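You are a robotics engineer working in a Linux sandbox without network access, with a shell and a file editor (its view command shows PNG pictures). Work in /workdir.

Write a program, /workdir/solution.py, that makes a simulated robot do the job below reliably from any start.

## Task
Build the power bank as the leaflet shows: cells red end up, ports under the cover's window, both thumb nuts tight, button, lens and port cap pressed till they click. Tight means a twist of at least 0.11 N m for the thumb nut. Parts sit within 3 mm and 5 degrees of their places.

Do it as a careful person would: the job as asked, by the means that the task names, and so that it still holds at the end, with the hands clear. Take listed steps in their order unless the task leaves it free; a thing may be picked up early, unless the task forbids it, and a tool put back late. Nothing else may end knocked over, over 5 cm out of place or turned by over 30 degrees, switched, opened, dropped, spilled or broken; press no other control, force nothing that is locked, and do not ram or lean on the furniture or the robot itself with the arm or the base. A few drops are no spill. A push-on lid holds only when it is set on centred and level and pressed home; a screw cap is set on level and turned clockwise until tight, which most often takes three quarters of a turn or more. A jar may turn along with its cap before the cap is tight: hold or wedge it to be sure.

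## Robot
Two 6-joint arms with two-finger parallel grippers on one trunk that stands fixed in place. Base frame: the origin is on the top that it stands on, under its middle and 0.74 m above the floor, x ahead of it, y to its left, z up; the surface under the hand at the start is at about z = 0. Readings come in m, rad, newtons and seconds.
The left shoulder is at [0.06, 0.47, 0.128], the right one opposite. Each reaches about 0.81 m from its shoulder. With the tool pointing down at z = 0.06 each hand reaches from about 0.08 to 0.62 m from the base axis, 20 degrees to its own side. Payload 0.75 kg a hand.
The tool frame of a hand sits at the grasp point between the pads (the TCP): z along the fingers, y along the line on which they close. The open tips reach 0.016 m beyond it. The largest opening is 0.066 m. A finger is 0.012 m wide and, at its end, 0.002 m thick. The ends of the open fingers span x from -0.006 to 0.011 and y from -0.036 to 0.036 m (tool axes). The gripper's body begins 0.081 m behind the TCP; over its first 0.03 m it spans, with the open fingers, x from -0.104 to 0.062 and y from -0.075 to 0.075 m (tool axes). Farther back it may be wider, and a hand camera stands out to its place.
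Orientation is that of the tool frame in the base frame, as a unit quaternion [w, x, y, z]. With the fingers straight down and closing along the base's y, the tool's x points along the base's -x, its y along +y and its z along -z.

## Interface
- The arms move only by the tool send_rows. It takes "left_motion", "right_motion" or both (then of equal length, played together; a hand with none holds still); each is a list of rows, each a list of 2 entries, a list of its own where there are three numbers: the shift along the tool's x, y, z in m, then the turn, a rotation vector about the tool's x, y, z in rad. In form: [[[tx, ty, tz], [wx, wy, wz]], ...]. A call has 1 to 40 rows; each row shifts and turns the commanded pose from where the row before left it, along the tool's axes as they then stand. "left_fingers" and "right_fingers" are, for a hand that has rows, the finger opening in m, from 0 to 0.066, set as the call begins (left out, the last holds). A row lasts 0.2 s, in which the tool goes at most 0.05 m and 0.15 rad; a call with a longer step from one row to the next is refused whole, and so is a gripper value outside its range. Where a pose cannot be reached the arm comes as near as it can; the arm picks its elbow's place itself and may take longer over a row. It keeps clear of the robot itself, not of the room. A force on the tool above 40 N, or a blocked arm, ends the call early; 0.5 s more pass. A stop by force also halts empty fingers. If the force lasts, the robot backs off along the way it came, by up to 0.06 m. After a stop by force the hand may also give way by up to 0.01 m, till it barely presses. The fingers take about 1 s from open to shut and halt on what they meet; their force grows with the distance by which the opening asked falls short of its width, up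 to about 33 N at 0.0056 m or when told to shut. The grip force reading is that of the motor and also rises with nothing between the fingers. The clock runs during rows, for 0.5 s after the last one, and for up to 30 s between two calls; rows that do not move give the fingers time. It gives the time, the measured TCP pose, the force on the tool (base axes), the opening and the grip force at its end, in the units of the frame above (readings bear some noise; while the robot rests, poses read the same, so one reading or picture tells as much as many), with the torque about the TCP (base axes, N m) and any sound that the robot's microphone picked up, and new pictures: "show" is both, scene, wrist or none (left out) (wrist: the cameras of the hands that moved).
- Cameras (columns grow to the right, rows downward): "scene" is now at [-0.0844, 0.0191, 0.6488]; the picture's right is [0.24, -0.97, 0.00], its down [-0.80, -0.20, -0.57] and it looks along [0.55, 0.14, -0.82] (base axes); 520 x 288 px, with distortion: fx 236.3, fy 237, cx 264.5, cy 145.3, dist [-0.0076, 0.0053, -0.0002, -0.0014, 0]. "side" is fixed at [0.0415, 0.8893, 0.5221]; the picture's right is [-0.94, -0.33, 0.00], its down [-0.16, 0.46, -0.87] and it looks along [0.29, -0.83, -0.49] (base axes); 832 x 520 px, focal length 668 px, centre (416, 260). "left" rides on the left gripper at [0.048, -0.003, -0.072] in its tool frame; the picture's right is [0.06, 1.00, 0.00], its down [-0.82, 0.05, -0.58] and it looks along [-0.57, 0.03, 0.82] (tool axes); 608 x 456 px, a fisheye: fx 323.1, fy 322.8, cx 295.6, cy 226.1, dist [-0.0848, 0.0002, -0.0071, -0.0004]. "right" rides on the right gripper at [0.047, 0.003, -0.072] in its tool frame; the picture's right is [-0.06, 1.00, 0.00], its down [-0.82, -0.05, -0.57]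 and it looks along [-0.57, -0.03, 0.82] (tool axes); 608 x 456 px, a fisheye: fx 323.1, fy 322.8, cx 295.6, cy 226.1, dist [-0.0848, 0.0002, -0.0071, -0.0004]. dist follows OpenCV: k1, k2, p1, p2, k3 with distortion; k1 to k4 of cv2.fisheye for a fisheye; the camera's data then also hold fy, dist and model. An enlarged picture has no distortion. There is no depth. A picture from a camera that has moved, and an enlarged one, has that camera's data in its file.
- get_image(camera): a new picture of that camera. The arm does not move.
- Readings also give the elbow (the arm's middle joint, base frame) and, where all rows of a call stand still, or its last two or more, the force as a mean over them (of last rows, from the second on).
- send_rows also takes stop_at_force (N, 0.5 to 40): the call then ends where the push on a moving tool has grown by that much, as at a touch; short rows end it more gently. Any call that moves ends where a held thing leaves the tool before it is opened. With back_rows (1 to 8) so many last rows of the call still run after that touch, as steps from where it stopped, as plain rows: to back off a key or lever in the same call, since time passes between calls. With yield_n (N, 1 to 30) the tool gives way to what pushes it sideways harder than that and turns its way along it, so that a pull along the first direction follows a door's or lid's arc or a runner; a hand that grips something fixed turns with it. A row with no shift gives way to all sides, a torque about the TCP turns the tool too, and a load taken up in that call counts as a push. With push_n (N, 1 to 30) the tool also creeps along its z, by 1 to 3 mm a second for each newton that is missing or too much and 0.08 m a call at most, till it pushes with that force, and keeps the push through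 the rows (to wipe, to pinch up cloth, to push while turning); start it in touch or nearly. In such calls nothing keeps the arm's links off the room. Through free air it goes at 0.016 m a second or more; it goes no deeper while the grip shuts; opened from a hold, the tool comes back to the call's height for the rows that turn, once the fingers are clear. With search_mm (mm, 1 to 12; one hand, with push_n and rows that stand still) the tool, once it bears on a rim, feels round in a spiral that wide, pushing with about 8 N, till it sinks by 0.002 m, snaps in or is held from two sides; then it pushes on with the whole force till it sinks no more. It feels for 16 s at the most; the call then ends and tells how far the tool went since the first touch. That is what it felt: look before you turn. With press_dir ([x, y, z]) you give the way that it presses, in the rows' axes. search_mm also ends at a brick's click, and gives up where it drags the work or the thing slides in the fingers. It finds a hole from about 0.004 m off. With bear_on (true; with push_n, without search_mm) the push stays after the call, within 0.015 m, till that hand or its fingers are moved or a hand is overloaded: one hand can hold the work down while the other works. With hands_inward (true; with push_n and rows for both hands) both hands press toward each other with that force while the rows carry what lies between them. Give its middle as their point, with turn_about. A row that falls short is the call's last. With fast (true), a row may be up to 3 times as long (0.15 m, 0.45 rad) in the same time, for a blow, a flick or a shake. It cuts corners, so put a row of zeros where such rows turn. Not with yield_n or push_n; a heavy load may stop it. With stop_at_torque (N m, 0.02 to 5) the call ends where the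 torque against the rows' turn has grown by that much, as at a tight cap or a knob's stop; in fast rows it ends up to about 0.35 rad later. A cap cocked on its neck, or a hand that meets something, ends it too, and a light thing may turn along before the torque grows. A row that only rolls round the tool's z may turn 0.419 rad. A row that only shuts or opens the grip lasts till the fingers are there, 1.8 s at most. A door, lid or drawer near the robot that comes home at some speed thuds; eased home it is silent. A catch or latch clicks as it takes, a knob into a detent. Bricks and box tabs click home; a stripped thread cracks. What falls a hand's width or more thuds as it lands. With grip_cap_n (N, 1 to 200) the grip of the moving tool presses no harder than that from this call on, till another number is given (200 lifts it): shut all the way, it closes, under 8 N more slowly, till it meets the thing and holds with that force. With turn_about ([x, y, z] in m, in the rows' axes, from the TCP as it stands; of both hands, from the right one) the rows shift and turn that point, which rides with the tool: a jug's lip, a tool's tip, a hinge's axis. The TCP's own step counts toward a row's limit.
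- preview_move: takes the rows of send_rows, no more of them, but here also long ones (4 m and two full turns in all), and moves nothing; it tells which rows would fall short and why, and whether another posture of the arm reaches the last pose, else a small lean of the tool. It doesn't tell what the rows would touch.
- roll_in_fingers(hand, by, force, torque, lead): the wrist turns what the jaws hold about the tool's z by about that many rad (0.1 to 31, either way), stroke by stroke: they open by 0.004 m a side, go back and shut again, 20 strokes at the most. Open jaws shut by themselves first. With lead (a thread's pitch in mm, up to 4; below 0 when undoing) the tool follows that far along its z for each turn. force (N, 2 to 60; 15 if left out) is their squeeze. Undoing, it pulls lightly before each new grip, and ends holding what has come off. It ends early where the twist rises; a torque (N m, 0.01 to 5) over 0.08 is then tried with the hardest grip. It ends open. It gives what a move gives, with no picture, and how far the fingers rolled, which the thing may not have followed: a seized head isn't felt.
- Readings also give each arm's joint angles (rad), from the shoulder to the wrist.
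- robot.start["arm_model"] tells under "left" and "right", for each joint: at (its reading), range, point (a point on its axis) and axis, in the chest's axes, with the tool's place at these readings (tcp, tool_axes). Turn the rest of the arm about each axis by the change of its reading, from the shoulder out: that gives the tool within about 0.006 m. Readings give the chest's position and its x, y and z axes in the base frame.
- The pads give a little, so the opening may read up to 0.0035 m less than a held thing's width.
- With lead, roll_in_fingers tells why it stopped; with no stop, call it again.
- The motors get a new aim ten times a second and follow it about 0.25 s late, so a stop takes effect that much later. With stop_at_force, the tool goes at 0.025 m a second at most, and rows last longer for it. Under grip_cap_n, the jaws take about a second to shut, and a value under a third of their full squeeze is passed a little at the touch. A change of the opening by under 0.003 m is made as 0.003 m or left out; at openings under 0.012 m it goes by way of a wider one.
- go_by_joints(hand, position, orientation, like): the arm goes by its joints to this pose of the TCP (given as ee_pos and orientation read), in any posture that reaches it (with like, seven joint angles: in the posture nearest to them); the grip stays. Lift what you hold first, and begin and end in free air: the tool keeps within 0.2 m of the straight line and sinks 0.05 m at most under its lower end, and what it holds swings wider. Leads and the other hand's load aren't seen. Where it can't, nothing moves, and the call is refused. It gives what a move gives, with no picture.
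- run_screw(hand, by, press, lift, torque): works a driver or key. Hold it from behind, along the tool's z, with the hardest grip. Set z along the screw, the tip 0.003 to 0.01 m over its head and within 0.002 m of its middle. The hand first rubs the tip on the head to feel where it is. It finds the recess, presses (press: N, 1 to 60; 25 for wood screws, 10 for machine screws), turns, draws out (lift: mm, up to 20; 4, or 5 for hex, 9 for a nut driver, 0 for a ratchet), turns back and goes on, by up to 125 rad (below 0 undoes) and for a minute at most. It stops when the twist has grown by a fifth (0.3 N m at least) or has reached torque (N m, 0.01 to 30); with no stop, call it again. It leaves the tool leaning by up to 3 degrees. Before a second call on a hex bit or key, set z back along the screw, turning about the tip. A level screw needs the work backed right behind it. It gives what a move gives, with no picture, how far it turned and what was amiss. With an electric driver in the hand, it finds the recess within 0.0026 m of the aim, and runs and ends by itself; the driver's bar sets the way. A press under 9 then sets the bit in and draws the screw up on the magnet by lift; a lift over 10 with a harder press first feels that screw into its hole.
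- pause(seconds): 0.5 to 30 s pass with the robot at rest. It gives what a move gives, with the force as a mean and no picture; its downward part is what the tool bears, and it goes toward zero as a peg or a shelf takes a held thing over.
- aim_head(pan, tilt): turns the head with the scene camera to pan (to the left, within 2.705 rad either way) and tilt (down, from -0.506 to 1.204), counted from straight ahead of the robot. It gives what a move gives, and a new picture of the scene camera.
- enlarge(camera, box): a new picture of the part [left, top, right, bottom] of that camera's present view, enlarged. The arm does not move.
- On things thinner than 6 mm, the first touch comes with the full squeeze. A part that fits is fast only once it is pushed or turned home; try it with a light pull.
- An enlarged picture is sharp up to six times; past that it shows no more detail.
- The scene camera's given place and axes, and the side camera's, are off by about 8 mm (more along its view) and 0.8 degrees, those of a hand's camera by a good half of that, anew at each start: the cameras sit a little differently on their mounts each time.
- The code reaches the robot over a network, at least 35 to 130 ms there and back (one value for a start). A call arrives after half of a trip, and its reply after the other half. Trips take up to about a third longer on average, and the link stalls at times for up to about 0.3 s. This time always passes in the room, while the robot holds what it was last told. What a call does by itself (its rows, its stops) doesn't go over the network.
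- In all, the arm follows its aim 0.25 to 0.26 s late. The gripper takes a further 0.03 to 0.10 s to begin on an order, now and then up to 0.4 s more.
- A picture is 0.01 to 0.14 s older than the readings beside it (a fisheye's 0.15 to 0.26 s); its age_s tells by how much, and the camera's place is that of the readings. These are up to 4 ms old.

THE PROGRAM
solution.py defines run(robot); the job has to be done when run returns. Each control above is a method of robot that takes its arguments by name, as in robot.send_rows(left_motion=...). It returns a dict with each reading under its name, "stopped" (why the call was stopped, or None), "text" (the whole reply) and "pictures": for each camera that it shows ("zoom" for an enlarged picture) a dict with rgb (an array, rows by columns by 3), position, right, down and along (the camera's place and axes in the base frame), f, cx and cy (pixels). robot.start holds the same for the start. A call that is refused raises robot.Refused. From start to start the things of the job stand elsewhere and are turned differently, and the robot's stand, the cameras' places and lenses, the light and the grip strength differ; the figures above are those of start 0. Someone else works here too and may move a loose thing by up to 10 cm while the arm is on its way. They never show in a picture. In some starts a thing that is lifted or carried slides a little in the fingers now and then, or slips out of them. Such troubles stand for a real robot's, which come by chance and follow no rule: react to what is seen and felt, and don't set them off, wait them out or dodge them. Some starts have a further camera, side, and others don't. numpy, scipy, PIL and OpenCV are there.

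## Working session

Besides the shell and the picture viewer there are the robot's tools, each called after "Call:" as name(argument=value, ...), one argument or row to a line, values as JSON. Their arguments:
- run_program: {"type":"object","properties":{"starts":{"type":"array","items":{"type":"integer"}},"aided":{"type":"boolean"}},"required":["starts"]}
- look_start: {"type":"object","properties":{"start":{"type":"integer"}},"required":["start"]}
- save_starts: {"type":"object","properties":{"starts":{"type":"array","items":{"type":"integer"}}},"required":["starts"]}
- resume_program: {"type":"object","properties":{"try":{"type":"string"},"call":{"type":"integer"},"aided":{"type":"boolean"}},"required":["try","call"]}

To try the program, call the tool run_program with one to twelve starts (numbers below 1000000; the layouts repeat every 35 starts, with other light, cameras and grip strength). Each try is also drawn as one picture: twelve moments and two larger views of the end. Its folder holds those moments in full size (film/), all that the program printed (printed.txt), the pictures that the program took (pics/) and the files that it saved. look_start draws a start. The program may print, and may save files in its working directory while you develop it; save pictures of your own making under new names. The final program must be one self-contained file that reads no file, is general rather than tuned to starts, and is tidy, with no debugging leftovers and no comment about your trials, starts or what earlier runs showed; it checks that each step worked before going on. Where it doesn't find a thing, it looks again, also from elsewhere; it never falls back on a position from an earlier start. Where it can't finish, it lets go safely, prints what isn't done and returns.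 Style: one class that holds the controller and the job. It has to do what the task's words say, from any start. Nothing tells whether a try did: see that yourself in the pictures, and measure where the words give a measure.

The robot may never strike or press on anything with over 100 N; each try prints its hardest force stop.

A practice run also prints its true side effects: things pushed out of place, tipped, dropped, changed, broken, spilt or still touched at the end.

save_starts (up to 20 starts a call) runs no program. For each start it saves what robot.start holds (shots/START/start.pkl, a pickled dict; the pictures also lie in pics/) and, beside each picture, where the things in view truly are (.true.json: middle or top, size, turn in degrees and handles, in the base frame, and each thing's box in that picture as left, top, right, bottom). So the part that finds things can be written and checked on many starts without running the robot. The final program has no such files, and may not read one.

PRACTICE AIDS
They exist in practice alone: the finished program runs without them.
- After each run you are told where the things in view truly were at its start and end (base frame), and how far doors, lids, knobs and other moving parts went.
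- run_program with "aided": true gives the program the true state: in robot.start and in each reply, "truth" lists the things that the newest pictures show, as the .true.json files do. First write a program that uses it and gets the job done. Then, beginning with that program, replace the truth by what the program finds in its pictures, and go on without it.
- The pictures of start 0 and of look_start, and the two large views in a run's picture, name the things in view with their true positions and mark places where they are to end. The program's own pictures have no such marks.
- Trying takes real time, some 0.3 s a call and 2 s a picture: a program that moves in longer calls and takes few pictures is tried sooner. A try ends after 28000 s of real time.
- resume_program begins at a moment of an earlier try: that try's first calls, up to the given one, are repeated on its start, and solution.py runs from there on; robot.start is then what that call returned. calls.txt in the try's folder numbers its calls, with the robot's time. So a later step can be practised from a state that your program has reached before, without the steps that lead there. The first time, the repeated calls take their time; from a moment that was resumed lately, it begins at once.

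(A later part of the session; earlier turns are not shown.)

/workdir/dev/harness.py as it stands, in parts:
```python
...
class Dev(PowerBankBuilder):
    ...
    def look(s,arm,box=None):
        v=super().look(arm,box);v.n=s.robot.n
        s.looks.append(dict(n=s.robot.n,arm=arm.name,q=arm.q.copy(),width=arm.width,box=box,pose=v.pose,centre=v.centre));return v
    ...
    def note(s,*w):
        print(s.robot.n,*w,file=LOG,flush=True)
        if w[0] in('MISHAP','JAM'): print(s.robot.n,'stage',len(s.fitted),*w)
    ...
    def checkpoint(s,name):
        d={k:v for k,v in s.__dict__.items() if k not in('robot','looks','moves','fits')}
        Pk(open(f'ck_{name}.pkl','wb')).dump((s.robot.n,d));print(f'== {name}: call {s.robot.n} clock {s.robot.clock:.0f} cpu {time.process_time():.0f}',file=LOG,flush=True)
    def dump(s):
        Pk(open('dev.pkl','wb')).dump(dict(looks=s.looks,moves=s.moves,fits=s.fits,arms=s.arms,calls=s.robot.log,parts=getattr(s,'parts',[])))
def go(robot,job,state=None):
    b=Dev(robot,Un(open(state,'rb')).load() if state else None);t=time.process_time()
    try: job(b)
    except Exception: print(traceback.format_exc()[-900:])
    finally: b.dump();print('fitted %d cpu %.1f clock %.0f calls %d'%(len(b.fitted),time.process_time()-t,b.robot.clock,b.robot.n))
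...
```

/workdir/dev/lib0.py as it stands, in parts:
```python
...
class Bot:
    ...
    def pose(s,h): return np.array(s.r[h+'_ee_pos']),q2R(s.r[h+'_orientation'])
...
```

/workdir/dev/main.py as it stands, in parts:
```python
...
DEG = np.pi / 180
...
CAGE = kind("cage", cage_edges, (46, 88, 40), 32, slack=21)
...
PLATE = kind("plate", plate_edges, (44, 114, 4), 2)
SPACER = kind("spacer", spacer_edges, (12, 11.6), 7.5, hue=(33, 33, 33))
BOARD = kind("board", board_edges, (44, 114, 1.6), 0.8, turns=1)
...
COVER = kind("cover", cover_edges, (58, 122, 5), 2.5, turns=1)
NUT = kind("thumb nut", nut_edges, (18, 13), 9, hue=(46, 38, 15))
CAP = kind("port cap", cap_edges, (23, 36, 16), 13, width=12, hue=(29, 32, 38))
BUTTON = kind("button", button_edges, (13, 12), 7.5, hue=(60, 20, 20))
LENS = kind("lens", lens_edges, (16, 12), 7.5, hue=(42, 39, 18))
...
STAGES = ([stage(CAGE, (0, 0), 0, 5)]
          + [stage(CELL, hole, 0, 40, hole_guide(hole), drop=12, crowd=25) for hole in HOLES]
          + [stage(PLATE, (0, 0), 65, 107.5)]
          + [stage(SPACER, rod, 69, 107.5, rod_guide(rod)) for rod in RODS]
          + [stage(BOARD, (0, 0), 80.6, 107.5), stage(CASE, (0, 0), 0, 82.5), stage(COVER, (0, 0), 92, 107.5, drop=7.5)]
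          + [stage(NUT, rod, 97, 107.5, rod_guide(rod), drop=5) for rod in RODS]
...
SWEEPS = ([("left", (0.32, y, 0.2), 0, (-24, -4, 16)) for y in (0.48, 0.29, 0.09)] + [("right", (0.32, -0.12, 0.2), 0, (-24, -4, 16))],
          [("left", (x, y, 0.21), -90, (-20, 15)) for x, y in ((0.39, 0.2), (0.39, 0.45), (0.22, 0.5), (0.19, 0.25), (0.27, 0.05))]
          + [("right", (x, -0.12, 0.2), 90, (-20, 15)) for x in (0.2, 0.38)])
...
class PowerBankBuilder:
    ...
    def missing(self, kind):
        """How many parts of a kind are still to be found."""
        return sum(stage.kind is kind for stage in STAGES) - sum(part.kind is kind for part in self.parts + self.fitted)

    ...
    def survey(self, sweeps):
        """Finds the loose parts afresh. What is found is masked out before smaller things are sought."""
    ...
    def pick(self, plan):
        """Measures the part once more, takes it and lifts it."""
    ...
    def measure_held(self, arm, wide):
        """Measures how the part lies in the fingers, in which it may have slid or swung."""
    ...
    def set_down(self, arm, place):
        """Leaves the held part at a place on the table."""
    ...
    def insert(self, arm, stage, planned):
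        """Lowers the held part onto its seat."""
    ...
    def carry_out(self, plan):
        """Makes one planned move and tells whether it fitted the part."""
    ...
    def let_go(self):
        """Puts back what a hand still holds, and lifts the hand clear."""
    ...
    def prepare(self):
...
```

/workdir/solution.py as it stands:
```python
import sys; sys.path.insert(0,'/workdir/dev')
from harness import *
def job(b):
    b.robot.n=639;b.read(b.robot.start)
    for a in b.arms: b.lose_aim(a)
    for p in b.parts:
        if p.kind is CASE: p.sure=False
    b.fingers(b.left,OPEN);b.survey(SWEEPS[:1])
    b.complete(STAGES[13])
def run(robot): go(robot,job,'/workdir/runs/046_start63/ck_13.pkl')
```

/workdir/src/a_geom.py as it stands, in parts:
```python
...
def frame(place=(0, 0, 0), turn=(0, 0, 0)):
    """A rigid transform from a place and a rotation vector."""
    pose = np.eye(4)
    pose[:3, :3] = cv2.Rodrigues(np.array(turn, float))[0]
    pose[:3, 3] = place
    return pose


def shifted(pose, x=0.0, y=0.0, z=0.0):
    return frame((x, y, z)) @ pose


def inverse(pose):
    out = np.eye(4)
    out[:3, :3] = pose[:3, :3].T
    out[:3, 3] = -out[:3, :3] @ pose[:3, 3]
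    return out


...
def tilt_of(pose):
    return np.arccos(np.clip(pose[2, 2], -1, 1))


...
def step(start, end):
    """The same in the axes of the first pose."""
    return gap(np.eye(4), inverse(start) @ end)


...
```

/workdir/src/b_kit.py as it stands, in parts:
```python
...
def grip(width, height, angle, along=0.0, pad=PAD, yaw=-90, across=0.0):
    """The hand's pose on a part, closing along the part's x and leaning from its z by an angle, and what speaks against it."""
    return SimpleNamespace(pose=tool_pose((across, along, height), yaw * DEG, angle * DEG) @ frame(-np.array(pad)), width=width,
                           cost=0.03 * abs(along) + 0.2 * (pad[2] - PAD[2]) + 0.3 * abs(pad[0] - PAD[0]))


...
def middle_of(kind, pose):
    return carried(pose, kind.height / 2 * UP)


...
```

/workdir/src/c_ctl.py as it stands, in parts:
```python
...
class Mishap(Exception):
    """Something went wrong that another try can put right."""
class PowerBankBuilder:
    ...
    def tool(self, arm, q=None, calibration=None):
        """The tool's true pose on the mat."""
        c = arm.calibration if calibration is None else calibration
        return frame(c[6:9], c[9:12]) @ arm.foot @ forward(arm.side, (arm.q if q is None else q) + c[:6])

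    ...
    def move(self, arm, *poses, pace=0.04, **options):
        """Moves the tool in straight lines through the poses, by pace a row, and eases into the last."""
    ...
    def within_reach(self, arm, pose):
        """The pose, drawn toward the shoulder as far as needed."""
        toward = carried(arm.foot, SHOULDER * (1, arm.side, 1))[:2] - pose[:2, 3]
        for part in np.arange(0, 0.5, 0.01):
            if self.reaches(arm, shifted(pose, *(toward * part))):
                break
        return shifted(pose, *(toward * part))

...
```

View /workdir/runs/047_start63/film.png

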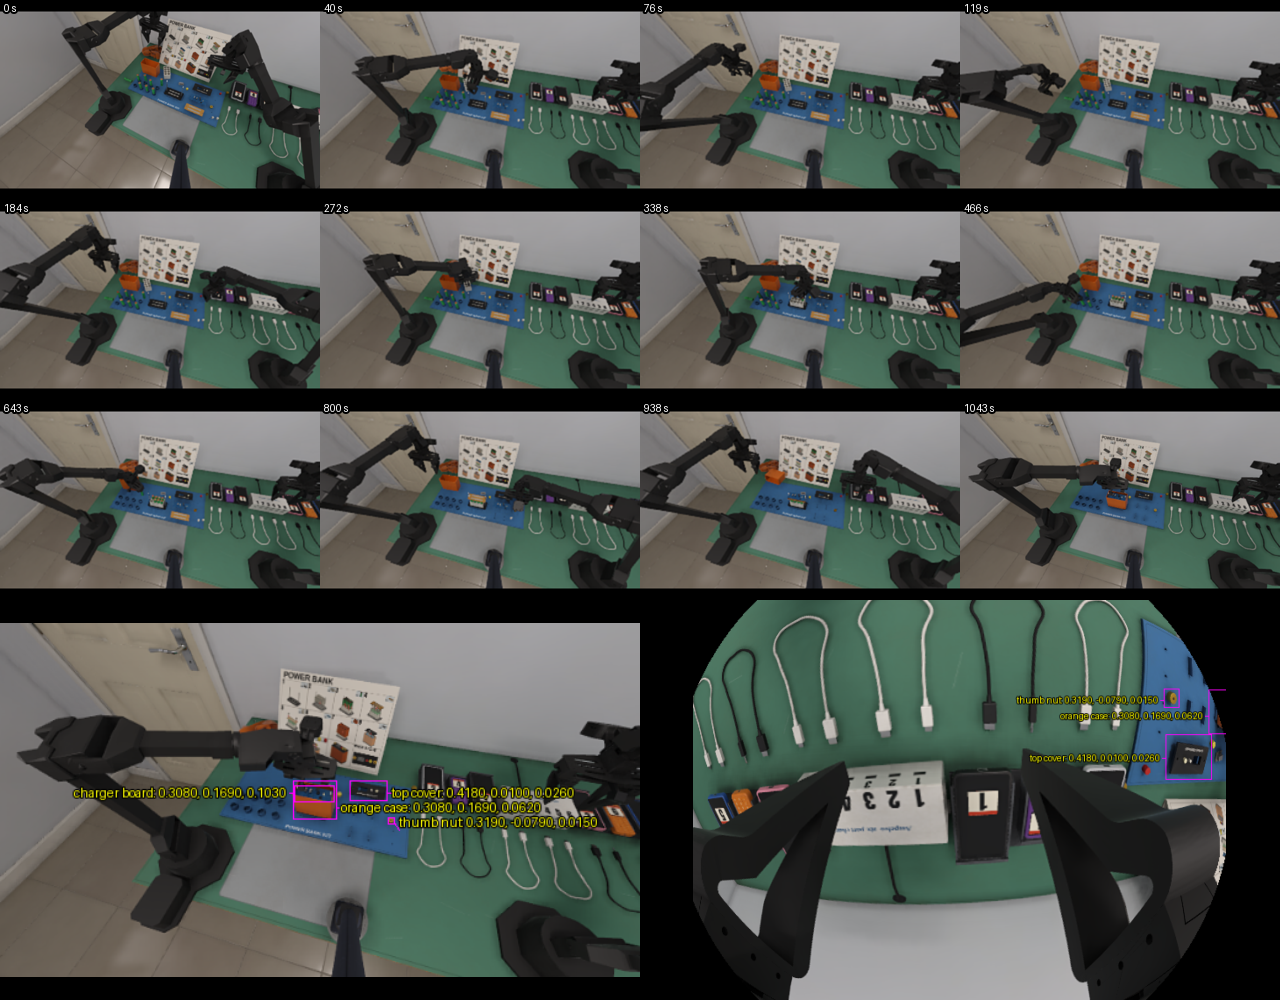

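```bash
cd /workdir; cat > dev/drop.py <<'E'
import sys; sys.path.insert(0,'/workdir/dev')
from harness import *
import random,zlib
def job(b):
    b.prepare();b.checkpoint('0')
    rnd=random.Random(zlib.crc32(b.robot.start['pictures']['scene']['rgb'].tobytes()))
    kinds=[CAGE,PLATE,BOARD,COVER,CAP,NUT,SPACER,BUTTON,LENS];rnd.shuffle(kinds)
    for kind in kinds[:7]:
        stage=next(s for s in STAGES if s.kind is kind);dropped=False;mishaps=0;result='gave up'
        for _ in range(8):
            try:
                if not any(p.kind is kind for p in b.parts): raise Mishap('it is not to be seen')
                plan=b.plan(stage)
                if not dropped:
                    b.pick(plan);arm=plan.arm;dropped=True
                    T=shifted(b.tool(arm),rnd.uniform(-.01,.01),rnd.uniform(-.01,.01),rnd.uniform(.035,.06))@frame(turn=(rnd.uniform(-.1,.1),rnd.uniform(-.1,.1),rnd.uniform(-.1,.1)))
                    b.move(arm,b.within_reach(arm,T));arm.held=None;b.note('DROP',kind.name)
                    b.let_go();b.parts=[p for p in b.parts if p.kind is not kind or p is plan.part];b.survey(SWEEPS[:1]);b.checkpoint('d'+kind.name[:4])
                    dp=[p for p in b.parts if p.kind is kind]
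                    print(kind.name,'from',(1000*middle_of(kind,plan.start)).round(),'to',[((1000*middle_of(kind,p.pose)).round().tolist(),round(tilt_of(p.pose)/DEG)) for p in dp],end=' ')
                    if b.missing(kind): b.parts=[p for p in b.parts if p.kind is not kind]
                    elif len(dp)>1:
                        near=min(dp,key=lambda p:np.linalg.norm(p.pose[:3,3]-plan.start[:3,3]))
                elif plan.stage is None: b.carry_out(plan)
                else:
                    b.note('PLAN fit',kind.name,round(plan.rating*1000,1));b.pick(plan);arm=plan.arm
                    ok=b.measure_held(arm,b.look(arm));off=step(inverse(plan.grip.pose),arm.held)
                    result='OK' if ok else 'bad hold';result+=' %s'%(1000*off).round()
                    b.set_down(arm,plan.start);plan.part.sure=True;break
            except Mishap as m:
                b.note('mishap',m);print('[%d %s]'%(b.robot.n,m),end=' ');mishaps+=1;b.let_go()
                if mishaps==2: break
                b.survey(SWEEPS[:mishaps+1])
        print(result,b.robot.n);b.dump()
def run(robot): go(robot,job)
E
cp dev/drop.py solution.py
```

```text
(no output)
```

Call:
run_program(
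  starts=[0,1,7,10],
)

```text
start 0: the program ran to its end; ended at 1412 s after 954 calls; force stops 0; side effects: none; picture: runs/048_start0/film.png
truly, at the start (base frame, m): cell cage middle [0.456, 0.183, 0.028], turned -122.0 degrees; cell middle [0.264, 0.478, 0.041], turned 172.0 degrees; cell middle [0.248, 0.39, 0.041], turned -90.0 degrees; cell middle [0.248, 0.34, 0.041], turned -90.0 degrees; cell middle [0.248, 0.29, 0.041], turned -90.0 degrees; cell middle [0.3, 0.44, 0.041], turned -90.0 degrees; cell middle [0.3, 0.39, 0.041], turned -90.0 degrees; cell middle [0.3, 0.34, 0.041], turned -90.0 degrees; cell middle [0.3, 0.29, 0.041], turned -90.0 degrees; contact plate middle [0.251, 0.01, 0.022], turned -90.0 degrees; spacer middle [0.325, -0.149, 0.006], turned -97.0 degrees; spacer middle [0.215, -0.084, 0.014], turned 175.0 degrees; charger board middle [0.331, 0.01, 0.026], turned -90.0 degrees; orange case middle [0.413, 0.405, 0.054], turned -90.0 degrees; top cover middle [0.418, 0.01, 0.026], turned -90.0 degrees; thumb nut middle [0.241, -0.15, 0.009], turned -64.0 degrees
truly, at the end (base frame, m): cell cage middle [0.458, 0.18, 0.028], turned -121.0 degrees; cell middle [0.264, 0.478, 0.041], turned 172.0 degrees; cell middle [0.248, 0.39, 0.041], turned -90.0 degrees; cell middle [0.248, 0.34, 0.041], turned -90.0 degrees; cell middle [0.248, 0.29, 0.041], turned -90.0 degrees; cell middle [0.3, 0.44, 0.041], turned -90.0 degrees; cell middle [0.3, 0.39, 0.041], turned -90.0 degrees; cell middle [0.3, 0.34, 0.041], turned -90.0 degrees; cell middle [0.3, 0.29, 0.041], turned -90.0 degrees; contact plate middle [0.24, 0.009, 0.022], turned -88.0 degrees; spacer middle [0.325, -0.149, 0.006], turned -97.0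 degrees; spacer middle [0.215, -0.084, 0.014], turned 175.0 degrees; charger board middle [0.338, 0.008, 0.026], turned -94.0 degrees; orange case middle [0.413, 0.405, 0.054], turned -90.0 degrees; top cover middle [0.442, 0.018, 0.023], turned -88.0 degrees; thumb nut middle [0.241, -0.15, 0.009], turned -64.0 degrees
thumb nut from [ 423. -135.   14.] to [([241.0, -149.0, 8.0], 39), ([421.0, -140.0, 14.0], 0)] OK [ 0.  0.  3. -3.  2.  0.] 283
port cap from [376. 161.  16.] to [([378.0, 183.0, 16.0], 0)] OK [ 0.  0.  1. -1. -0. -7.] 389
cage from [456. 183.  28.] to [([456.0, 179.0, 28.0], 0)] OK [  0.  -0.   0. -12.  -1.   2.] 479
board from [331.  10.  21.] to [([337.0, 10.0, 21.0], 0)] OK [ 0. -0.  3. -7. -1. -5.] 555
cover from [418.  11.  23.] to [([441.0, 17.0, 19.0], 17)] [606 there is no room for the fingers] [698 there is no room for the fingers] gave up 698
plate from [251.  10.  22.] to [([240.0, 10.0, 22.0], 0)] OK [  0.  -0.   3.  -3. -10.  -9.] 790
button from [431. -92.  14.] to [([420.0, -84.0, 14.0], 90)] OK [ 0. -0.  1.  7.  1.  0.] 954
fitted 0 cpu 186.4 clock 1412 calls 954

start 1: the program ran to its end; ended at 1200 s after 815 calls; force stops 0; side effects: none; picture: runs/048_start1/film.png
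truly, at the start (base frame, m): cell cage middle [0.454, 0.25, 0.028], turned 118.0 degrees; cell middle [0.229, 0.468, 0.041], turned -143.0 degrees; cell middle [0.248, 0.39, 0.041], turned -90.0 degrees; cell middle [0.248, 0.34, 0.041], turned -90.0 degrees; cell middle [0.248, 0.29, 0.041], turned -90.0 degrees; cell middle [0.3, 0.44, 0.041], turned -90.0 degrees; cell middle [0.3, 0.39, 0.041], turned -90.0 degrees; cell middle [0.3, 0.34, 0.041], turned -90.0 degrees; cell middle [0.3, 0.29, 0.041], turned -90.0 degrees; contact plate middle [0.251, 0.01, 0.022], turned -90.0 degrees; spacer middle [0.212, -0.12, 0.014], turned 58.0 degrees; spacer middle [0.26, -0.106, 0.014], turned -40.0 degrees; charger board middle [0.331, 0.01, 0.026], turned -90.0 degrees; orange case middle [0.413, 0.405, 0.054], turned -90.0 degrees; top cover middle [0.418, 0.01, 0.026], turned -90.0 degrees; thumb nut middle [0.308, -0.15, 0.007], turned -61.0 degrees
truly, at the end (base frame, m): cell cage middle [0.445, 0.256, 0.028], turned 116.0 degrees; cell middle [0.229, 0.468, 0.041], turned -143.0 degrees; cell middle [0.248, 0.39, 0.041], turned -90.0 degrees; cell middle [0.248, 0.34, 0.041], turned -90.0 degrees; cell middle [0.248, 0.29, 0.041], turned -90.0 degrees; cell middle [0.3, 0.44, 0.041], turned -90.0 degrees; cell middle [0.3, 0.39, 0.041], turned -90.0 degrees; cell middle [0.3, 0.34, 0.041], turned -90.0 degrees; cell middle [0.3, 0.29, 0.041], turned -90.0 degrees; contact plate middle [0.218, 0.024, 0.015], turned -90.0 degrees; spacer middle [0.212, -0.12, 0.014], turned 58.0 degrees; spacer middle [0.26, -0.106, 0.014], turned -40.0 degrees; charger board middle [0.338, 0.006, 0.026], turned -91.0 degrees; orange case middle [0.413, 0.405, 0.054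], turned -90.0 degrees; top cover middle [0.424, 0.013, 0.026], turned -92.0 degrees; thumb nut middle [0.308, -0.15, 0.007], turned -61.0 degrees
cage from [454. 250.  28.] to [([443.0, 256.0, 28.0], 0)] OK [  0.  -1.   1. -12.   4.  -8.] 238
port cap from [438.  99.  16.] to [([440.0, 99.0, 16.0], 0)] OK [ 0.  1.  2. -9.  4. -4.] 323
thumb nut from [ 425. -124.   14.] to [([307.0, -151.0, 7.0], 0), ([420.0, -135.0, 14.0], 0)] OK [ 0.  1. -0. -1.  9.  0.] 438
plate from [251.  10.  22.] to [([227.0, 25.0, 19.0], 25)] OK [-0. -1. -1. -5. -8.  9.] 514
cover from [419.  11.  23.] to [([423.0, 4.0, 22.0], 0)] OK [  0.   1.   1.  17.  -6. -15.] 591
lens from [381. 107.  14.] to [([384.0, 66.0, 14.0], 180)] OK [ 0.  2. -1. -1.  3.  0.] 737
board from [331.  10.  21.] to [([337.0, 6.0, 20.0], 0)] OK [-0. -1.  2.  5. -3. -7.] 815
fitted 0 cpu 132.7 clock 1200 calls 815

start 7: the program ran to its end; ended at 1405 s after 954 calls; force stops 0; side effects: none; picture: runs/048_start7/film.png
truly, at the start (base frame, m): cell cage middle [0.442, 0.265, 0.028], turned -77.0 degrees; cell middle [0.278, 0.477, 0.041], turned -171.0 degrees; cell middle [0.248, 0.39, 0.041], turned -90.0 degrees; cell middle [0.248, 0.34, 0.041], turned -90.0 degrees; cell middle [0.248, 0.29, 0.041], turned -90.0 degrees; cell middle [0.3, 0.44, 0.041], turned -90.0 degrees; cell middle [0.3, 0.39, 0.041], turned -90.0 degrees; cell middle [0.3, 0.34, 0.041], turned -90.0 degrees; cell middle [0.321, 0.285, 0.041], turned -159.0 degrees; contact plate middle [0.251, 0.01, 0.022], turned -90.0 degrees; spacer middle [0.24, -0.15, 0.006], turned 0.0 degrees; spacer middle [0.312, -0.12, 0.014], turned -170.0 degrees; charger board middle [0.331, 0.01, 0.026], turned -90.0 degrees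; orange case middle [0.413, 0.405, 0.054], turned -90.0 degrees; top cover middle [0.418, 0.01, 0.026], turned -90.0 degrees; thumb nut middle [0.254, -0.074, 0.015], turned 11.0 degrees
truly, at the end (base frame, m): cell cage middle [0.45, 0.257, 0.028], turned -78.0 degrees; cell middle [0.278, 0.477, 0.041], turned -171.0 degrees; cell middle [0.248, 0.39, 0.041], turned -90.0 degrees; cell middle [0.248, 0.34, 0.041], turned -90.0 degrees; cell middle [0.248, 0.29, 0.041], turned -90.0 degrees; cell middle [0.3, 0.44, 0.041], turned -90.0 degrees; cell middle [0.3, 0.39, 0.041], turned -90.0 degrees; cell middle [0.3, 0.34, 0.041], turned -90.0 degrees; cell middle [0.321, 0.285, 0.041], turned -159.0 degrees; contact plate middle [0.246, 0.005, 0.022], turned -93.0 degrees; spacer middle [0.371, 0.091, 0.014], turned 127.0 degrees; spacer middle [0.317, -0.094, 0.014], turned 161.0 degrees; charger board middle [0.343, -0.005, 0.026], turned -91.0 degrees; orange case middle [0.413, 0.405, 0.054], turned -90.0 degrees; top cover middle [0.418, 0.01, 0.026], turned -90.0 degrees; thumb nut middle [0.239, -0.06, 0.017], turned -1.0 degrees
board from [331.  11.  21.] to [([342.0, -5.0, 21.0], 0)] OK [-0.  0.  1. -8. -0. -8.] 242
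button from [ 441. -112.   14.] to [([432.0, -122.0, 14.0], 180)] OK [ 0. -1.  2. 10.  5.  0.] 386
lens from [374. 190.  14.] to [([371.0, 186.0, 14.0], 0)] OK [ 0. -0.  0.  3.  0. -0.] 468
cage from [442. 265.  28.] to [([449.0, 257.0, 28.0], 0)] OK [  0.  -1.  -2. -10.  -3.  -3.] 544
plate from [251.  10.  22.] to [([243.0, 6.0, 22.0], 0)] [609 it slipped out of the fingers] OK [ 0.  0.  2. -4. -2. -0.] 719
spacer from [ 312. -119.   14.] to [([316.0, -94.0, 14.0], 90), ([240.0, -150.0, 6.0], 90)] OK [  0.   1.   1.  46. -13.   0.] 840
thumb nut from [254. -74.  15.] to [([370.0, -86.0, 14.0], 0), ([240.0, -61.0, 17.0], 90)] OK [ 0.  0.  4. 11.  1.  0.] 954
fitted 0 cpu 194.0 clock 1405 calls 954

start 10: the program ran to its end; ended at 1464 s after 999 calls; force stops 0; side effects: none; picture: runs/048_start10/film.png
truly, at the start (base frame, m): cell cage middle [0.425, 0.313, 0.028], turned 38.0 degrees; cell middle [0.21, 0.522, 0.041], turned 124.0 degrees; cell middle [0.248, 0.44, 0.041], turned -90.0 degrees; cell middle [0.248, 0.39, 0.041], turned -90.0 degrees; cell middle [0.248, 0.34, 0.041], turned -90.0 degrees; cell middle [0.275, 0.488, 0.041], turned 136.0 degrees; cell middle [0.3, 0.44, 0.041], turned -90.0 degrees; cell middle [0.3, 0.39, 0.041], turned -90.0 degrees; cell middle [0.3, 0.34, 0.041], turned -90.0 degrees; contact plate middle [0.251, 0.06, 0.022], turned -90.0 degrees; spacer middle [0.33, -0.1, 0.006], turned -122.0 degrees; spacer middle [0.305, -0.053, 0.014], turned -59.0 degrees; charger board middle [0.331, 0.06, 0.026], turned -90.0 degrees; orange case middle [0.413, 0.455, 0.054], turned -90.0 degrees; top cover middle [0.418, 0.06, 0.026], turned -90.0 degrees; thumb nut middle [0.224, -0.103, 0.009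], turned -2.0 degrees
truly, at the end (base frame, m): cell cage middle [0.411, 0.277, 0.028], turned 0.0 degrees; cell middle [0.21, 0.522, 0.041], turned 124.0 degrees; cell middle [0.248, 0.44, 0.041], turned -90.0 degrees; cell middle [0.248, 0.39, 0.041], turned -90.0 degrees; cell middle [0.248, 0.34, 0.041], turned -90.0 degrees; cell middle [0.275, 0.488, 0.041], turned 136.0 degrees; cell middle [0.3, 0.44, 0.041], turned -90.0 degrees; cell middle [0.3, 0.39, 0.041], turned -90.0 degrees; cell middle [0.3, 0.34, 0.041], turned -90.0 degrees; contact plate middle [0.276, 0.061, 0.019], turned -90.0 degrees; spacer middle [0.33, -0.1, 0.006], turned -122.0 degrees; spacer middle [0.305, -0.053, 0.014], turned -59.0 degrees; charger board middle [0.334, 0.051, 0.026], turned -89.0 degrees; orange case middle [0.413, 0.455, 0.054], turned -90.0 degrees; top cover middle [0.415, 0.065, 0.026], turned -87.0 degrees; thumb nut middle [0.271, -0.02, 0.015], turned -165.0 degrees
plate from [251.  10.  22.] to [([276.0, 11.0, 18.0], 22)] [215 there is no room for the fingers] [298 there is no room for the fingers] gave up 298
board from [331.  10.  21.] to [([332.0, 4.0, 21.0], 0)] OK [-0.  1.  1. 13. 10. -4.] 375
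button from [442. -92.  14.] to [([430.0, -72.0, 14.0], 180)] OK [ 0.  0.  1.  1. -7. -0.] 521
port cap from [343. 271.  16.] to [([351.0, 281.0, 16.0], 0)] gave up 717
lens from [383. 168.  14.] to [([377.0, 176.0, 14.0], 0)] OK [ 0. -0.  2.  2. -6. -0.] 799
cover from [418.  10.  23.] to [([414.0, 15.0, 22.0], 0)] OK [ 0.  1.  1. 11. -6. -5.] 877
thumb nut from [ 402. -131.   15.] to [([395.0, -150.0, 7.0], 180), ([224.0, -153.0, 9.0], 90)] OK [ 0. -0.  2. -3. -2. -0.] 999
fitted 0 cpu 202.2 clock 1464 calls 999
```

```bash
cd /workdir; ls; ls runs | tail -12; wc -l src/*.py; cat dev/drop.py; cat runs/048_start10/log.txt | tail -80
```

```text
dev
pics
runs
shots
solution.py
src
start0
tmp
046_start63
046_start64
046_start65
046_start66
046_start68
046_start85
046_start86
047_start63
048_start0
048_start1
048_start10
048_start7
  450 src/a_geom.py
  326 src/b_kit.py
  317 src/c_ctl.py
   71 src/d_find.py
  131 src/e_plan.py
  389 src/f_hand.py
 1684 total
import sys; sys.path.insert(0,'/workdir/dev')
from harness import *
import random,zlib
def job(b):
    b.prepare();b.checkpoint('0')
    rnd=random.Random(zlib.crc32(b.robot.start['pictures']['scene']['rgb'].tobytes()))
    kinds=[CAGE,PLATE,BOARD,COVER,CAP,NUT,SPACER,BUTTON,LENS];rnd.shuffle(kinds)
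    for kind in kinds[:7]:
        stage=next(s for s in STAGES if s.kind is kind);dropped=False;mishaps=0;result='gave up'
        for _ in range(8):
            try:
                if not any(p.kind is kind for p in b.parts): raise Mishap('it is not to be seen')
                plan=b.plan(stage)
                if not dropped:
                    b.pick(plan);arm=plan.arm;dropped=True
                    T=shifted(b.tool(arm),rnd.uniform(-.01,.01),rnd.uniform(-.01,.01),rnd.uniform(.035,.06))@frame(turn=(rnd.uniform(-.1,.1),rnd.uniform(-.1,.1),rnd.uniform(-.1,.1)))
                    b.move(arm,b.within_reach(arm,T));arm.held=None;b.note('DROP',kind.name)
                    b.let_go();b.parts=[p for p in b.parts if p.kind is not kind or p is plan.part];b.survey(SWEEPS[:1]);b.checkpoint('d'+kind.name[:4])
                    dp=[p for p in b.parts if p.kind is kind]
                    print(kind.name,'from',(1000*middle_of(kind,plan.start)).round(),'to',[((1000*middle_of(kind,p.pose)).round().tolist(),round(tilt_of(p.pose)/DEG)) for p in dp],end=' ')
                    if b.missing(kind): b.parts=[p for p in b.parts if p.kind is not kind]
                    elif len(dp)>1:
                        near=min(dp,key=lambda p:np.linalg.norm(p.pose[:3,3]-plan.start[:3,3]))
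                elif plan.stage is None: b.carry_out(plan)
                else:
                    b.note('PLAN fit',kind.name,round(plan.rating*1000,1));b.pick(plan);arm=plan.arm
                    ok=b.measure_held(arm,b.look(arm));off=step(inverse(plan.grip.pose),arm.held)
                    result='OK' if ok else 'bad hold';result+=' %s'%(1000*off).round()
                    b.set_down(arm,plan.start);plan.part.sure=True;break
            except Mishap as m:
                b.note('mishap',m);print('[%d %s]'%(b.robot.n,m),end=' ');mishaps+=1;b.let_go()
                if mishaps==2: break
                b.survey(SWEEPS[:mishaps+1])
        print(result,b.robot.n);b.dump()
def run(robot): go(robot,job)
805    nudge [0. 0. 0. 0. 0. 0.] [ -0.36  -0.96   6.15  -0.21 -10.96   0.3 ]
805 line 0 [ 0.77 -0.92  0.01] -0.8
806    nudge [ 0.   -0.    0.   -0.05  5.75  0.  ] [-0.07  0.13 -4.95 -0.36 11.47  0.08]
806 line 1 [0.02 0.13 0.01] 0.6
807    nudge [ 0.   34.38  0.    0.    0.    0.  ] [-0.67 39.11  1.51 -0.03 -1.4   0.04]
807 at grip [ 0.77 -0.1   2.94  1.69  7.48 -1.79]
808 shut 0.057 31.0 [ 0.51  0.07  2.92  0.89  6.6  -1.71]
810 DROP cover
851 survey case 413 405 54 y-0 t0; cage 411 227 28 y90 t0; cover 414 15 22 y3 t0; plate 276 11 19 y0 t23; board 334 2 21 y1 t0; cell 248 290 40 y151 t0; cell 248 340 40 y57 t0; cell 300 290 40 y165 t0; cell 300 340 40 y17 t0; cell 248 389 40 y160 t0; cell 275 438 40 y65 t0; cell 300 391 40 y6 t0; cell 210 472 40 y49 t0; port cap 351 281 16 y9 t0; button 341 452 14 y-58 t0; lens 377 177 14 y-150 t0; thumb nut 402 -132 14 y180 t0; thumb nut 224 -153 9 y-2 t90; spacer 330 -150 6 y180 t0; spacer 305 -104 14 y180 t0
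== dcove: call 851 clock 1212 cpu 158
851   level [np.float64(5.6)]
851 PLAN fit cover 5.6
856 measure cover [ 0.17  0.36  0.45 -8.5  -2.02 -1.78] 0.86 0.94
858    nudge [0. 0. 0. 0. 0. 0.] [-1.93 -0.65 -1.65  2.02  4.13 -2.78]
858 line 0 [1.23 1.57 0.02] 0.5
859    nudge [ 0.    0.    0.    9.58 -1.85  0.  ] [ 0.15 -0.09 -1.39  5.17  0.71  2.55]
859 line 1 [0.48 0.7  0.04] 0.9
860    nudge [ 0.   35.39  0.    0.    0.    0.  ] [-0.27 36.15  0.82  3.36 -7.21 -0.94]
860 at grip [-0.51  0.91  0.58  3.78 -7.87 -7.44]
861 shut 0.057 31.5 [-0.3   1.01  1.11  4.08 -6.56 -7.45]
865 held cover [ 0.12  0.2   0.08 11.   -4.92 -4.52] 0.97 from plan [ 0.13  0.57  1.21 10.71 -5.51 -4.55]
869 held cover [ 0.01 -0.02  0.04  2.99 -3.38 -0.64] 0.99 from plan [ 0.14  0.54  1.24 13.54 -9.01 -5.21]
871    nudge [0. 0. 0. 0. 0. 0.] [-0.83 -0.13  0.32 -2.76  6.74  1.8 ]
871 line 0 [-0.14  2.49  0.02] -1.5
872    nudge [ 0.   -0.    0.    7.53 -9.26  0.  ] [-0.3  -0.44  5.59  4.59 -6.2  -0.11]
872 line 1 [-0.71  1.98  0.03] -2.9
873    nudge [ 0.   -0.    0.    3.76 -9.22  0.  ] [ -0.75   0.45  -4.58   6.22 -11.88  -0.03]
873 line 2 [ 0.99 -1.27  0.04] -1.8
874    nudge [ 0.   -0.    0.   -0.53  7.71  0.  ] [-0.57 -0.6  -0.2   0.13  7.49 -0.09]
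874 line 3 [0.19 0.06 0.04] -1.4
875    nudge [ 0.   28.35  0.    0.    0.    0.  ] [ 0.07 25.74  0.48  0.36 -2.84  0.13]
875 set [  0.53  -0.48   0.77 -14.57  -1.04   8.59] [-3.5  4.2  7.8]
877   level [-1000.0, -1000.0]
877   level [np.float64(4.6), np.float64(2.3)]
884 measure thumb nut [-0.18  0.24  0.04 -0.57  2.2   0.44] 0.92 0.87
886    nudge [0. 0. 0. 0. 0. 0.] [ 2.48 -0.47  2.27 -0.23 -2.02  3.59]
886 line 0 [-0.49  0.47  0.01] -0.8
887    nudge [ 0.   33.06  0.    0.    0.    0.  ] [ 0.17 33.6  -1.66 -0.33 -1.1   0.16]
887 at grip [-0.96  0.14 -0.33  3.52  0.72 -2.37]
888 shut 0.0168 30.8 [-0.99  0.19  0.14  2.53  0.89 -2.29]
890 DROP thumb nut
940 identify thumb nut [ 395.  -151.     6.5] ['thum t180 y57 z7 0.87 88', 'thum t0 y180 z7 0.55 12', 'lens t0 y180 z6 0.51 2', 'thum t42 y103 z9 0.45 -12', 'thum t90 y-92 z9 0.43 -19']
948 identify thumb nut [ 225.5  -154.      8.89] ['thum t90 y-2 z9 0.80 75', 'thum t90 y178 z9 0.60 24', 'lens t90 y-2 z8 0.53 6', 'lens t0 y180 z6 0.47 -6', 'thum t44 y-133 z9 0.48 -6']
948 survey case 413 405 54 y-0 t0; cage 410 227 28 y90 t0; cover 415 14 23 y3 t0; plate 276 11 18 y0 t23; board 334 2 21 y1 t0; cell 248 290 40 y39 t0; cell 300 290 40 y122 t0; cell 248 339 40 y-175 t0; cell 300 340 40 y6 t0; cell 248 389 40 y147 t0; cell 275 437 40 y77 t0; cell 300 391 40 y6 t0; cell 210 472 40 y40 t0; port cap 351 281 16 y9 t0; button 341 452 14 y-58 t0; lens 377 177 14 y-150 t0; thumb nut 395 -150 7 y0 t180; thumb nut 224 -153 9 y-2 t90; spacer 305 -104 14 y180 t0; spacer 330 -150 6 y180 t0
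== dthum: call 948 clock 1364 cpu 181
948   level [-1000.0, -1000.0]
948   level [np.float64(-999.6), np.float64(2.3)]
948 PLAN right thumb nut shift 2.3 alpha 58 [ 224.24 -146.41    8.89] [268.64 -70.79   9.31] tilts 32 44
952 measure thumb nut [-1.1  -1.63  0.44  3.12 -0.09 25.36] 1.0 0.87
954    nudge [0. 0. 0. 0. 0. 0.] [-1.18  0.    0.24  0.07  3.32 -3.94]
954 line 0 [ 0.54 -1.05 -0.02] -0.0
955    nudge [ 0.    0.    0.   18.52  0.31  0.  ] [ -1.12  -1.7    0.94  26.21   2.02 -11.56]
955 line 1 [-0.24 -0.13 -0.07] 1.3
956    nudge [ 0.   48.71  0.    0.    0.    0.  ] [-1.19 49.33 -0.98 -1.85  0.32 -2.15]
956 at grip [ 0.15 -0.44 -0.17 -1.65 -6.15 14.34]
957 shut 0.0165 30.6 [-0.41 -0.52 -0.15 -2.03 -9.96 14.19]
962 held thumb nut [-0.   -0.16  0.1  23.25  5.02 -5.74] 0.76 from plan [ 0.14  0.27  0.46  7.26 23.36 -0.1 ]
964    nudge [0. 0. 0. 0. 0. 0.] [ -0.42  -0.19   0.14 -12.24   2.76  15.85]
964 line 0 [ 0.69  0.86 -0.01] 1.1
965    nudge [ 0.   36.13  0.    0.    0.    0.  ] [-0.55 31.56  0.21  5.38 -0.2  -8.61]
965 set [ 0.68  0.73  1.32  5.87 -2.49  0.23] [-1.2 -9.   6.4]
975 identify thumb nut [270.67 -69.31  15.6 ] ['thum t0 y180 z14 0.84 82', 'thum t180 y79 z15 0.49 -2', 'thum t99 y67 z18 0.47 -7', 'thum t38 y84 z16 0.46 -13', 'thum t90 y-118 z17 0.44 -14']
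975   level [-1000.0, np.float64(4.4)]
975 PLAN fit thumb nut 4.4
980 measure thumb nut [ 0.11 -0.1   0.14  0.81 -0.13  0.07] 0.92 0.8
982    nudge [0. 0. 0. 0. 0. 0.] [-2.87 -0.22 -0.79 -3.93  2.73 -3.61]
982 line 0 [1.78 0.68 0.02] -1.5
983    nudge [ 0.   -0.    0.    9.38  0.31  0.  ] [-1.62 -0.46 -0.47 10.58  0.29  0.31]
983 line 1 [0.62 0.13 0.04] -1.1
984    nudge [ 0.   31.93  0.    0.    0.    0.  ] [-0.1  35.85 -1.73 -1.59  1.58 -0.63]
984 at grip [ 0.23  1.09  1.54  8.52  2.32 -7.96]
985 shut 0.0168 30.5 [ 0.19  1.17  1.89  9.51  2.19 -9.01]
989 held thumb nut [ 0.29  0.05  0.49 -1.85 -2.97  0.02] 0.84 from plan [ 0.29 -0.22  2.36 -2.58 -2.36 -0.  ]
993 held thumb nut [-0.02  0.05  0.05  0.26 -0.52 -0.01] 0.82 from plan [ 0.28 -0.17  2.41 -2.46 -2.92 -0.  ]
995    nudge [0. 0. 0. 0. 0. 0.] [-2.15 -0.6  -4.02  0.66  5.11 -3.11]
995 line 0 [2.11 0.85 0.02] 1.1
996    nudge [ 0.    0.    0.   10.79  0.09  0.  ] [ 0.29  0.09 -0.21  7.24 -3.41  0.3 ]
996 line 1 [ 0.88 -0.52  0.03] 1.1
997    nudge [ 0.   33.11  0.    0.    0.    0.  ] [-0.5  31.64  0.75  0.73  0.01 -0.08]
997 set [ 0.93 -0.33  0.11 -3.63  9.63  7.55] [-4.6  9.6  5.9]
```

```bash
cd /workdir; cat src/e_plan.py
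```

```text
    # ---- planning the grips

    def room(self, arm, pose, width, gape, obstacles):
        """Rates a pose of the hand by the room that it has, and by how easy it is for the arm."""
        if pose[2, 2] > -0.4 or not self.reaches(arm, pose) or not self.reaches(arm, shifted(pose, z=0.04)):
            return -1.0
        if any(np.all(np.abs(gap(pose, other)) < np.repeat((8 * MM, 6 * DEG), 3)) for other in arm.barred):
            return -1.0
        widest = min(width + 2 * gape, OPEN)
        corners = carried(pose, np.vstack([*finger_points(widest), HAND_CORNERS]))
        q = self.joints(arm, pose) + arm.calibration[:6]
        room = min(3 * (corners[:, 2] - floor_under(corners)).min(), before_leaflet(corners).min(), 0.03 * (q[2] - 0.7),
                   0.5 * foot_clearance(arm.side, q - arm.calibration[:6], widest))
        room = hand_distance(carried(inverse(pose), obstacles), width, widest).min(initial=room)
        strain = 0.3 * abs(q[5]) + abs(q[3]) + 3 * max(0.7 - q[4], 0) + 3 * min(np.arccos(-pose[2, 2]), 0.5)
        return min(room, 0.004 + 0.1 * min(room, 0.012)) - 0.0005 * strain

    def best_turn(self, arm, kind, pose, grip, gape, obstacles):
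        """Of the poses that look like this one, that in which the grip has most room, and its rating."""
        level = [each for each in pose @ kind.alike if abs(each[2, 0]) < 0.12 or not kind.round]
        return max(((self.room(arm, each @ grip.pose, grip.width, gape, obstacles), each) for each in level),
                   key=lambda entry: entry[0], default=(-1.0, pose))

    def endings(self, part, arms, grips, goals):
        """For each arm and grip, the best of the rated goals at which to let the part go."""
        goals = [(worth, pose, self.obstacles(pose, [part])) for worth, pose in sorted(goals, key=lambda goal: -goal[0])]
        endings = []
        for arm in arms:
            for grip in grips:
                ending = SimpleNamespace(arm=arm, part=part, grip=grip, rating=-0.02, end=None, stage=None)
                for worth, pose, obstacles in goals:
                    if worth > ending.rating:
                        room, end = self.best_turn(arm, part.kind, pose, grip, RELEASE, obstacles)
                        room -= 1.2 * MM * (floor_under(pose[:3, 3]) == 0)
                        if min(room, worth) > ending.rating:
                            ending.rating, ending.end = min(room, worth), end
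                endings.append(ending)
        return [ending for ending in endings if ending.end is not None]

    def best_plan(self, part, pose, endings, without=()):
        """The best of the endings for a part that is taken up at this pose."""
        obstacles, best = self.obstacles(pose, [part, *without]), SimpleNamespace(rating=-1.0)
        for ending in sorted(endings, key=lambda ending: -ending.rating):
            if ending.rating + 0.6 * MM - ending.grip.cost > best.rating:
                room, start = self.best_turn(ending.arm, part.kind, pose, ending.grip, GAPE, obstacles)
                rating = min(room, ending.rating) + 0.1 * max(room, ending.rating) - ending.grip.cost
                if rating > best.rating:
                    best = SimpleNamespace(**{**vars(ending), "rating": rating, "start": start})
        return best

    def free_spots(self, part):
        """Places where a part can stand well clear of all else, the mat's first."""
        places = grid((0.13, -0.11), (0.45, 0.56), 0.01).reshape(-1, 3)
        places[:, 2] = floor_under(places)
        clear = KDTree(np.vstack([self.obstacles(without=[part]), LETTERING])[:, :2]).query(places[:, :2])[0]
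        size = np.linalg.norm(part.kind.half) if not part.kind.round else max(part.kind.half[0], part.kind.height / 2)
        clear[np.all(np.abs(places - BASE)[:, :2] < (0.04, 0.072), axis=1)] = 0
        spots = []
        for index in np.argsort(-np.minimum(clear - size, 0.04) - 3 * places[:, 2] + 0.02 * np.linalg.norm(places - BASE, axis=1)):
            if clear[index] > size + 6 * MM and all(np.linalg.norm(places[index] - spot) > 0.055 for spot in spots):
                spots.append(places[index])
        return spots[:22]

    def seatings(self, part, stage):
        """The endings at a stage's seat. The best one counts as roomy, since no other seat will do."""
        grips = [SCREWING] if part.kind is NUT else [grip for grip in part.kind.grips if grip.width == part.kind.width]
        endings = self.endings(part, [self.left], grips, [(1.0, shifted(self.base @ stage.seat, z=stage.drop))])
        bonus = max([4 * MM - max(ending.rating for ending in endings), 0]) if endings else 0
        for ending in endings:
            ending.stage, ending.rating = stage, ending.rating + bonus
        return endings

    def routes(self, part, stage):
        """Gives the endings of ever longer ways to the seat: straight there, by way of a free spot where the part
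        is stood up, and by way of one more spot where it can be taken better."""
        kind, upright = part.kind, tilt_of(part.pose) < 20 * DEG
        endings = self.seatings(part, stage)
        yield endings
        spots = self.free_spots(part)
        if upright or not kind.round:
            stands = [resting(kind, yaw) for yaw in range(0, 360 // kind.turns, 30)]
            goals = [(self.best_plan(part, shifted(stand, *spot), endings).rating, shifted(stand, *spot)) for spot in spots for stand in stands]
            yield self.endings(part, self.arms, WALL_GRIPS if kind is CASE and not upright else kind.grips, goals)
            return
        worths = [self.best_plan(part, shifted(resting(kind, 0), *spot), endings).rating for spot in spots]
        stands = standing(kind) if kind is CELL else toppled(kind, 14)
        goals = [(worth, shifted(stand, *spot)) for worth, spot in zip(worths, spots) for stand in stands]
        endings = self.endings(part, self.arms, turning_grips(kind, (30, 40, 50, 58)), goals)
        yield endings
        lying = [shifted(rest, *spot) for spot in spots for rest in toppled(kind)]
        endings = sorted(endings, key=lambda ending: -ending.rating)[:12]
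        goals = [(self.best_plan(part, pose, endings).rating, pose) for pose in lying]
        yield self.endings(part, self.arms, turning_grips(kind, (45, 60, 75, 82, 90, 98, 105, 120, 135, 148), True), goals)

    def plan(self, stage):
        """The next move toward a stage: of a part of its kind, or of one that is in the way."""
        parts = [part for part in self.parts if part.kind is stage.kind]
        parts = [part for part in parts if same_place(part, stage.kind, self.base @ stage.seat, 0.02)] or parts
        best = SimpleNamespace(rating=-1.0)
        for level in zip_longest(*(self.routes(part, stage) for part in parts), fillvalue=[]):
            plans = [self.best_plan(part, part.pose, endings) for part, endings in zip(parts, level)]
            self.note("  level", [round(1000 * plan.rating, 1) for plan in plans])
            best = max([best] + plans, key=lambda plan: plan.rating)
            if best.rating > ROOMY:
                return best
        clearing = self.clearing(parts[0])
        if clearing.rating > max(best.rating, 0):
            return clearing
        if best.rating < -5 * MM:
            raise Mishap("there is no room for the fingers")
        return best

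    def refuge(self, arm):
        """Where to leave the held part: where it was, or in the open if it is a cell, which might not stay up."""
        part, hold = arm.plan.part, SimpleNamespace(pose=inverse(arm.held), width=arm.plan.grip.width)
        rests = [(0.005, rest) for rest in standing(CELL)] + [(0.001, rest) for rest in toppled(CELL)]
        goals = [(worth, shifted(rest, *spot)) for spot in self.free_spots(part) for worth, rest in rests if part.kind is CELL]
        return next((ending.end for ending in self.endings(part, [arm], [hold], goals)), arm.plan.start)

    def clearing(self, part):
        """A move that takes away the neighbour which is most in the way of a part."""
        grips = part.kind.grips if tilt_of(part.pose) < 20 * DEG else turning_grips(part.kind, (90,), True)
        anywhere = [SimpleNamespace(arm=arm, grip=grip, rating=0.01) for arm in self.arms for grip in grips]
        near = [other for other in self.parts if other is not part and same_place(other, part.kind, part.pose, 0.13)]
        gains = [self.best_plan(part, part.pose, anywhere, [other]).rating for other in near]
        if max(gains, default=-1) < self.best_plan(part, part.pose, anywhere).rating + 0.3 * MM:
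            return SimpleNamespace(rating=-1.0)
        other = near[np.argmax(gains)]
        routes = list(self.routes(other, next(stage for stage in STAGES if stage.kind is other.kind)))
        return self.best_plan(other, other.pose, routes[-1])
```

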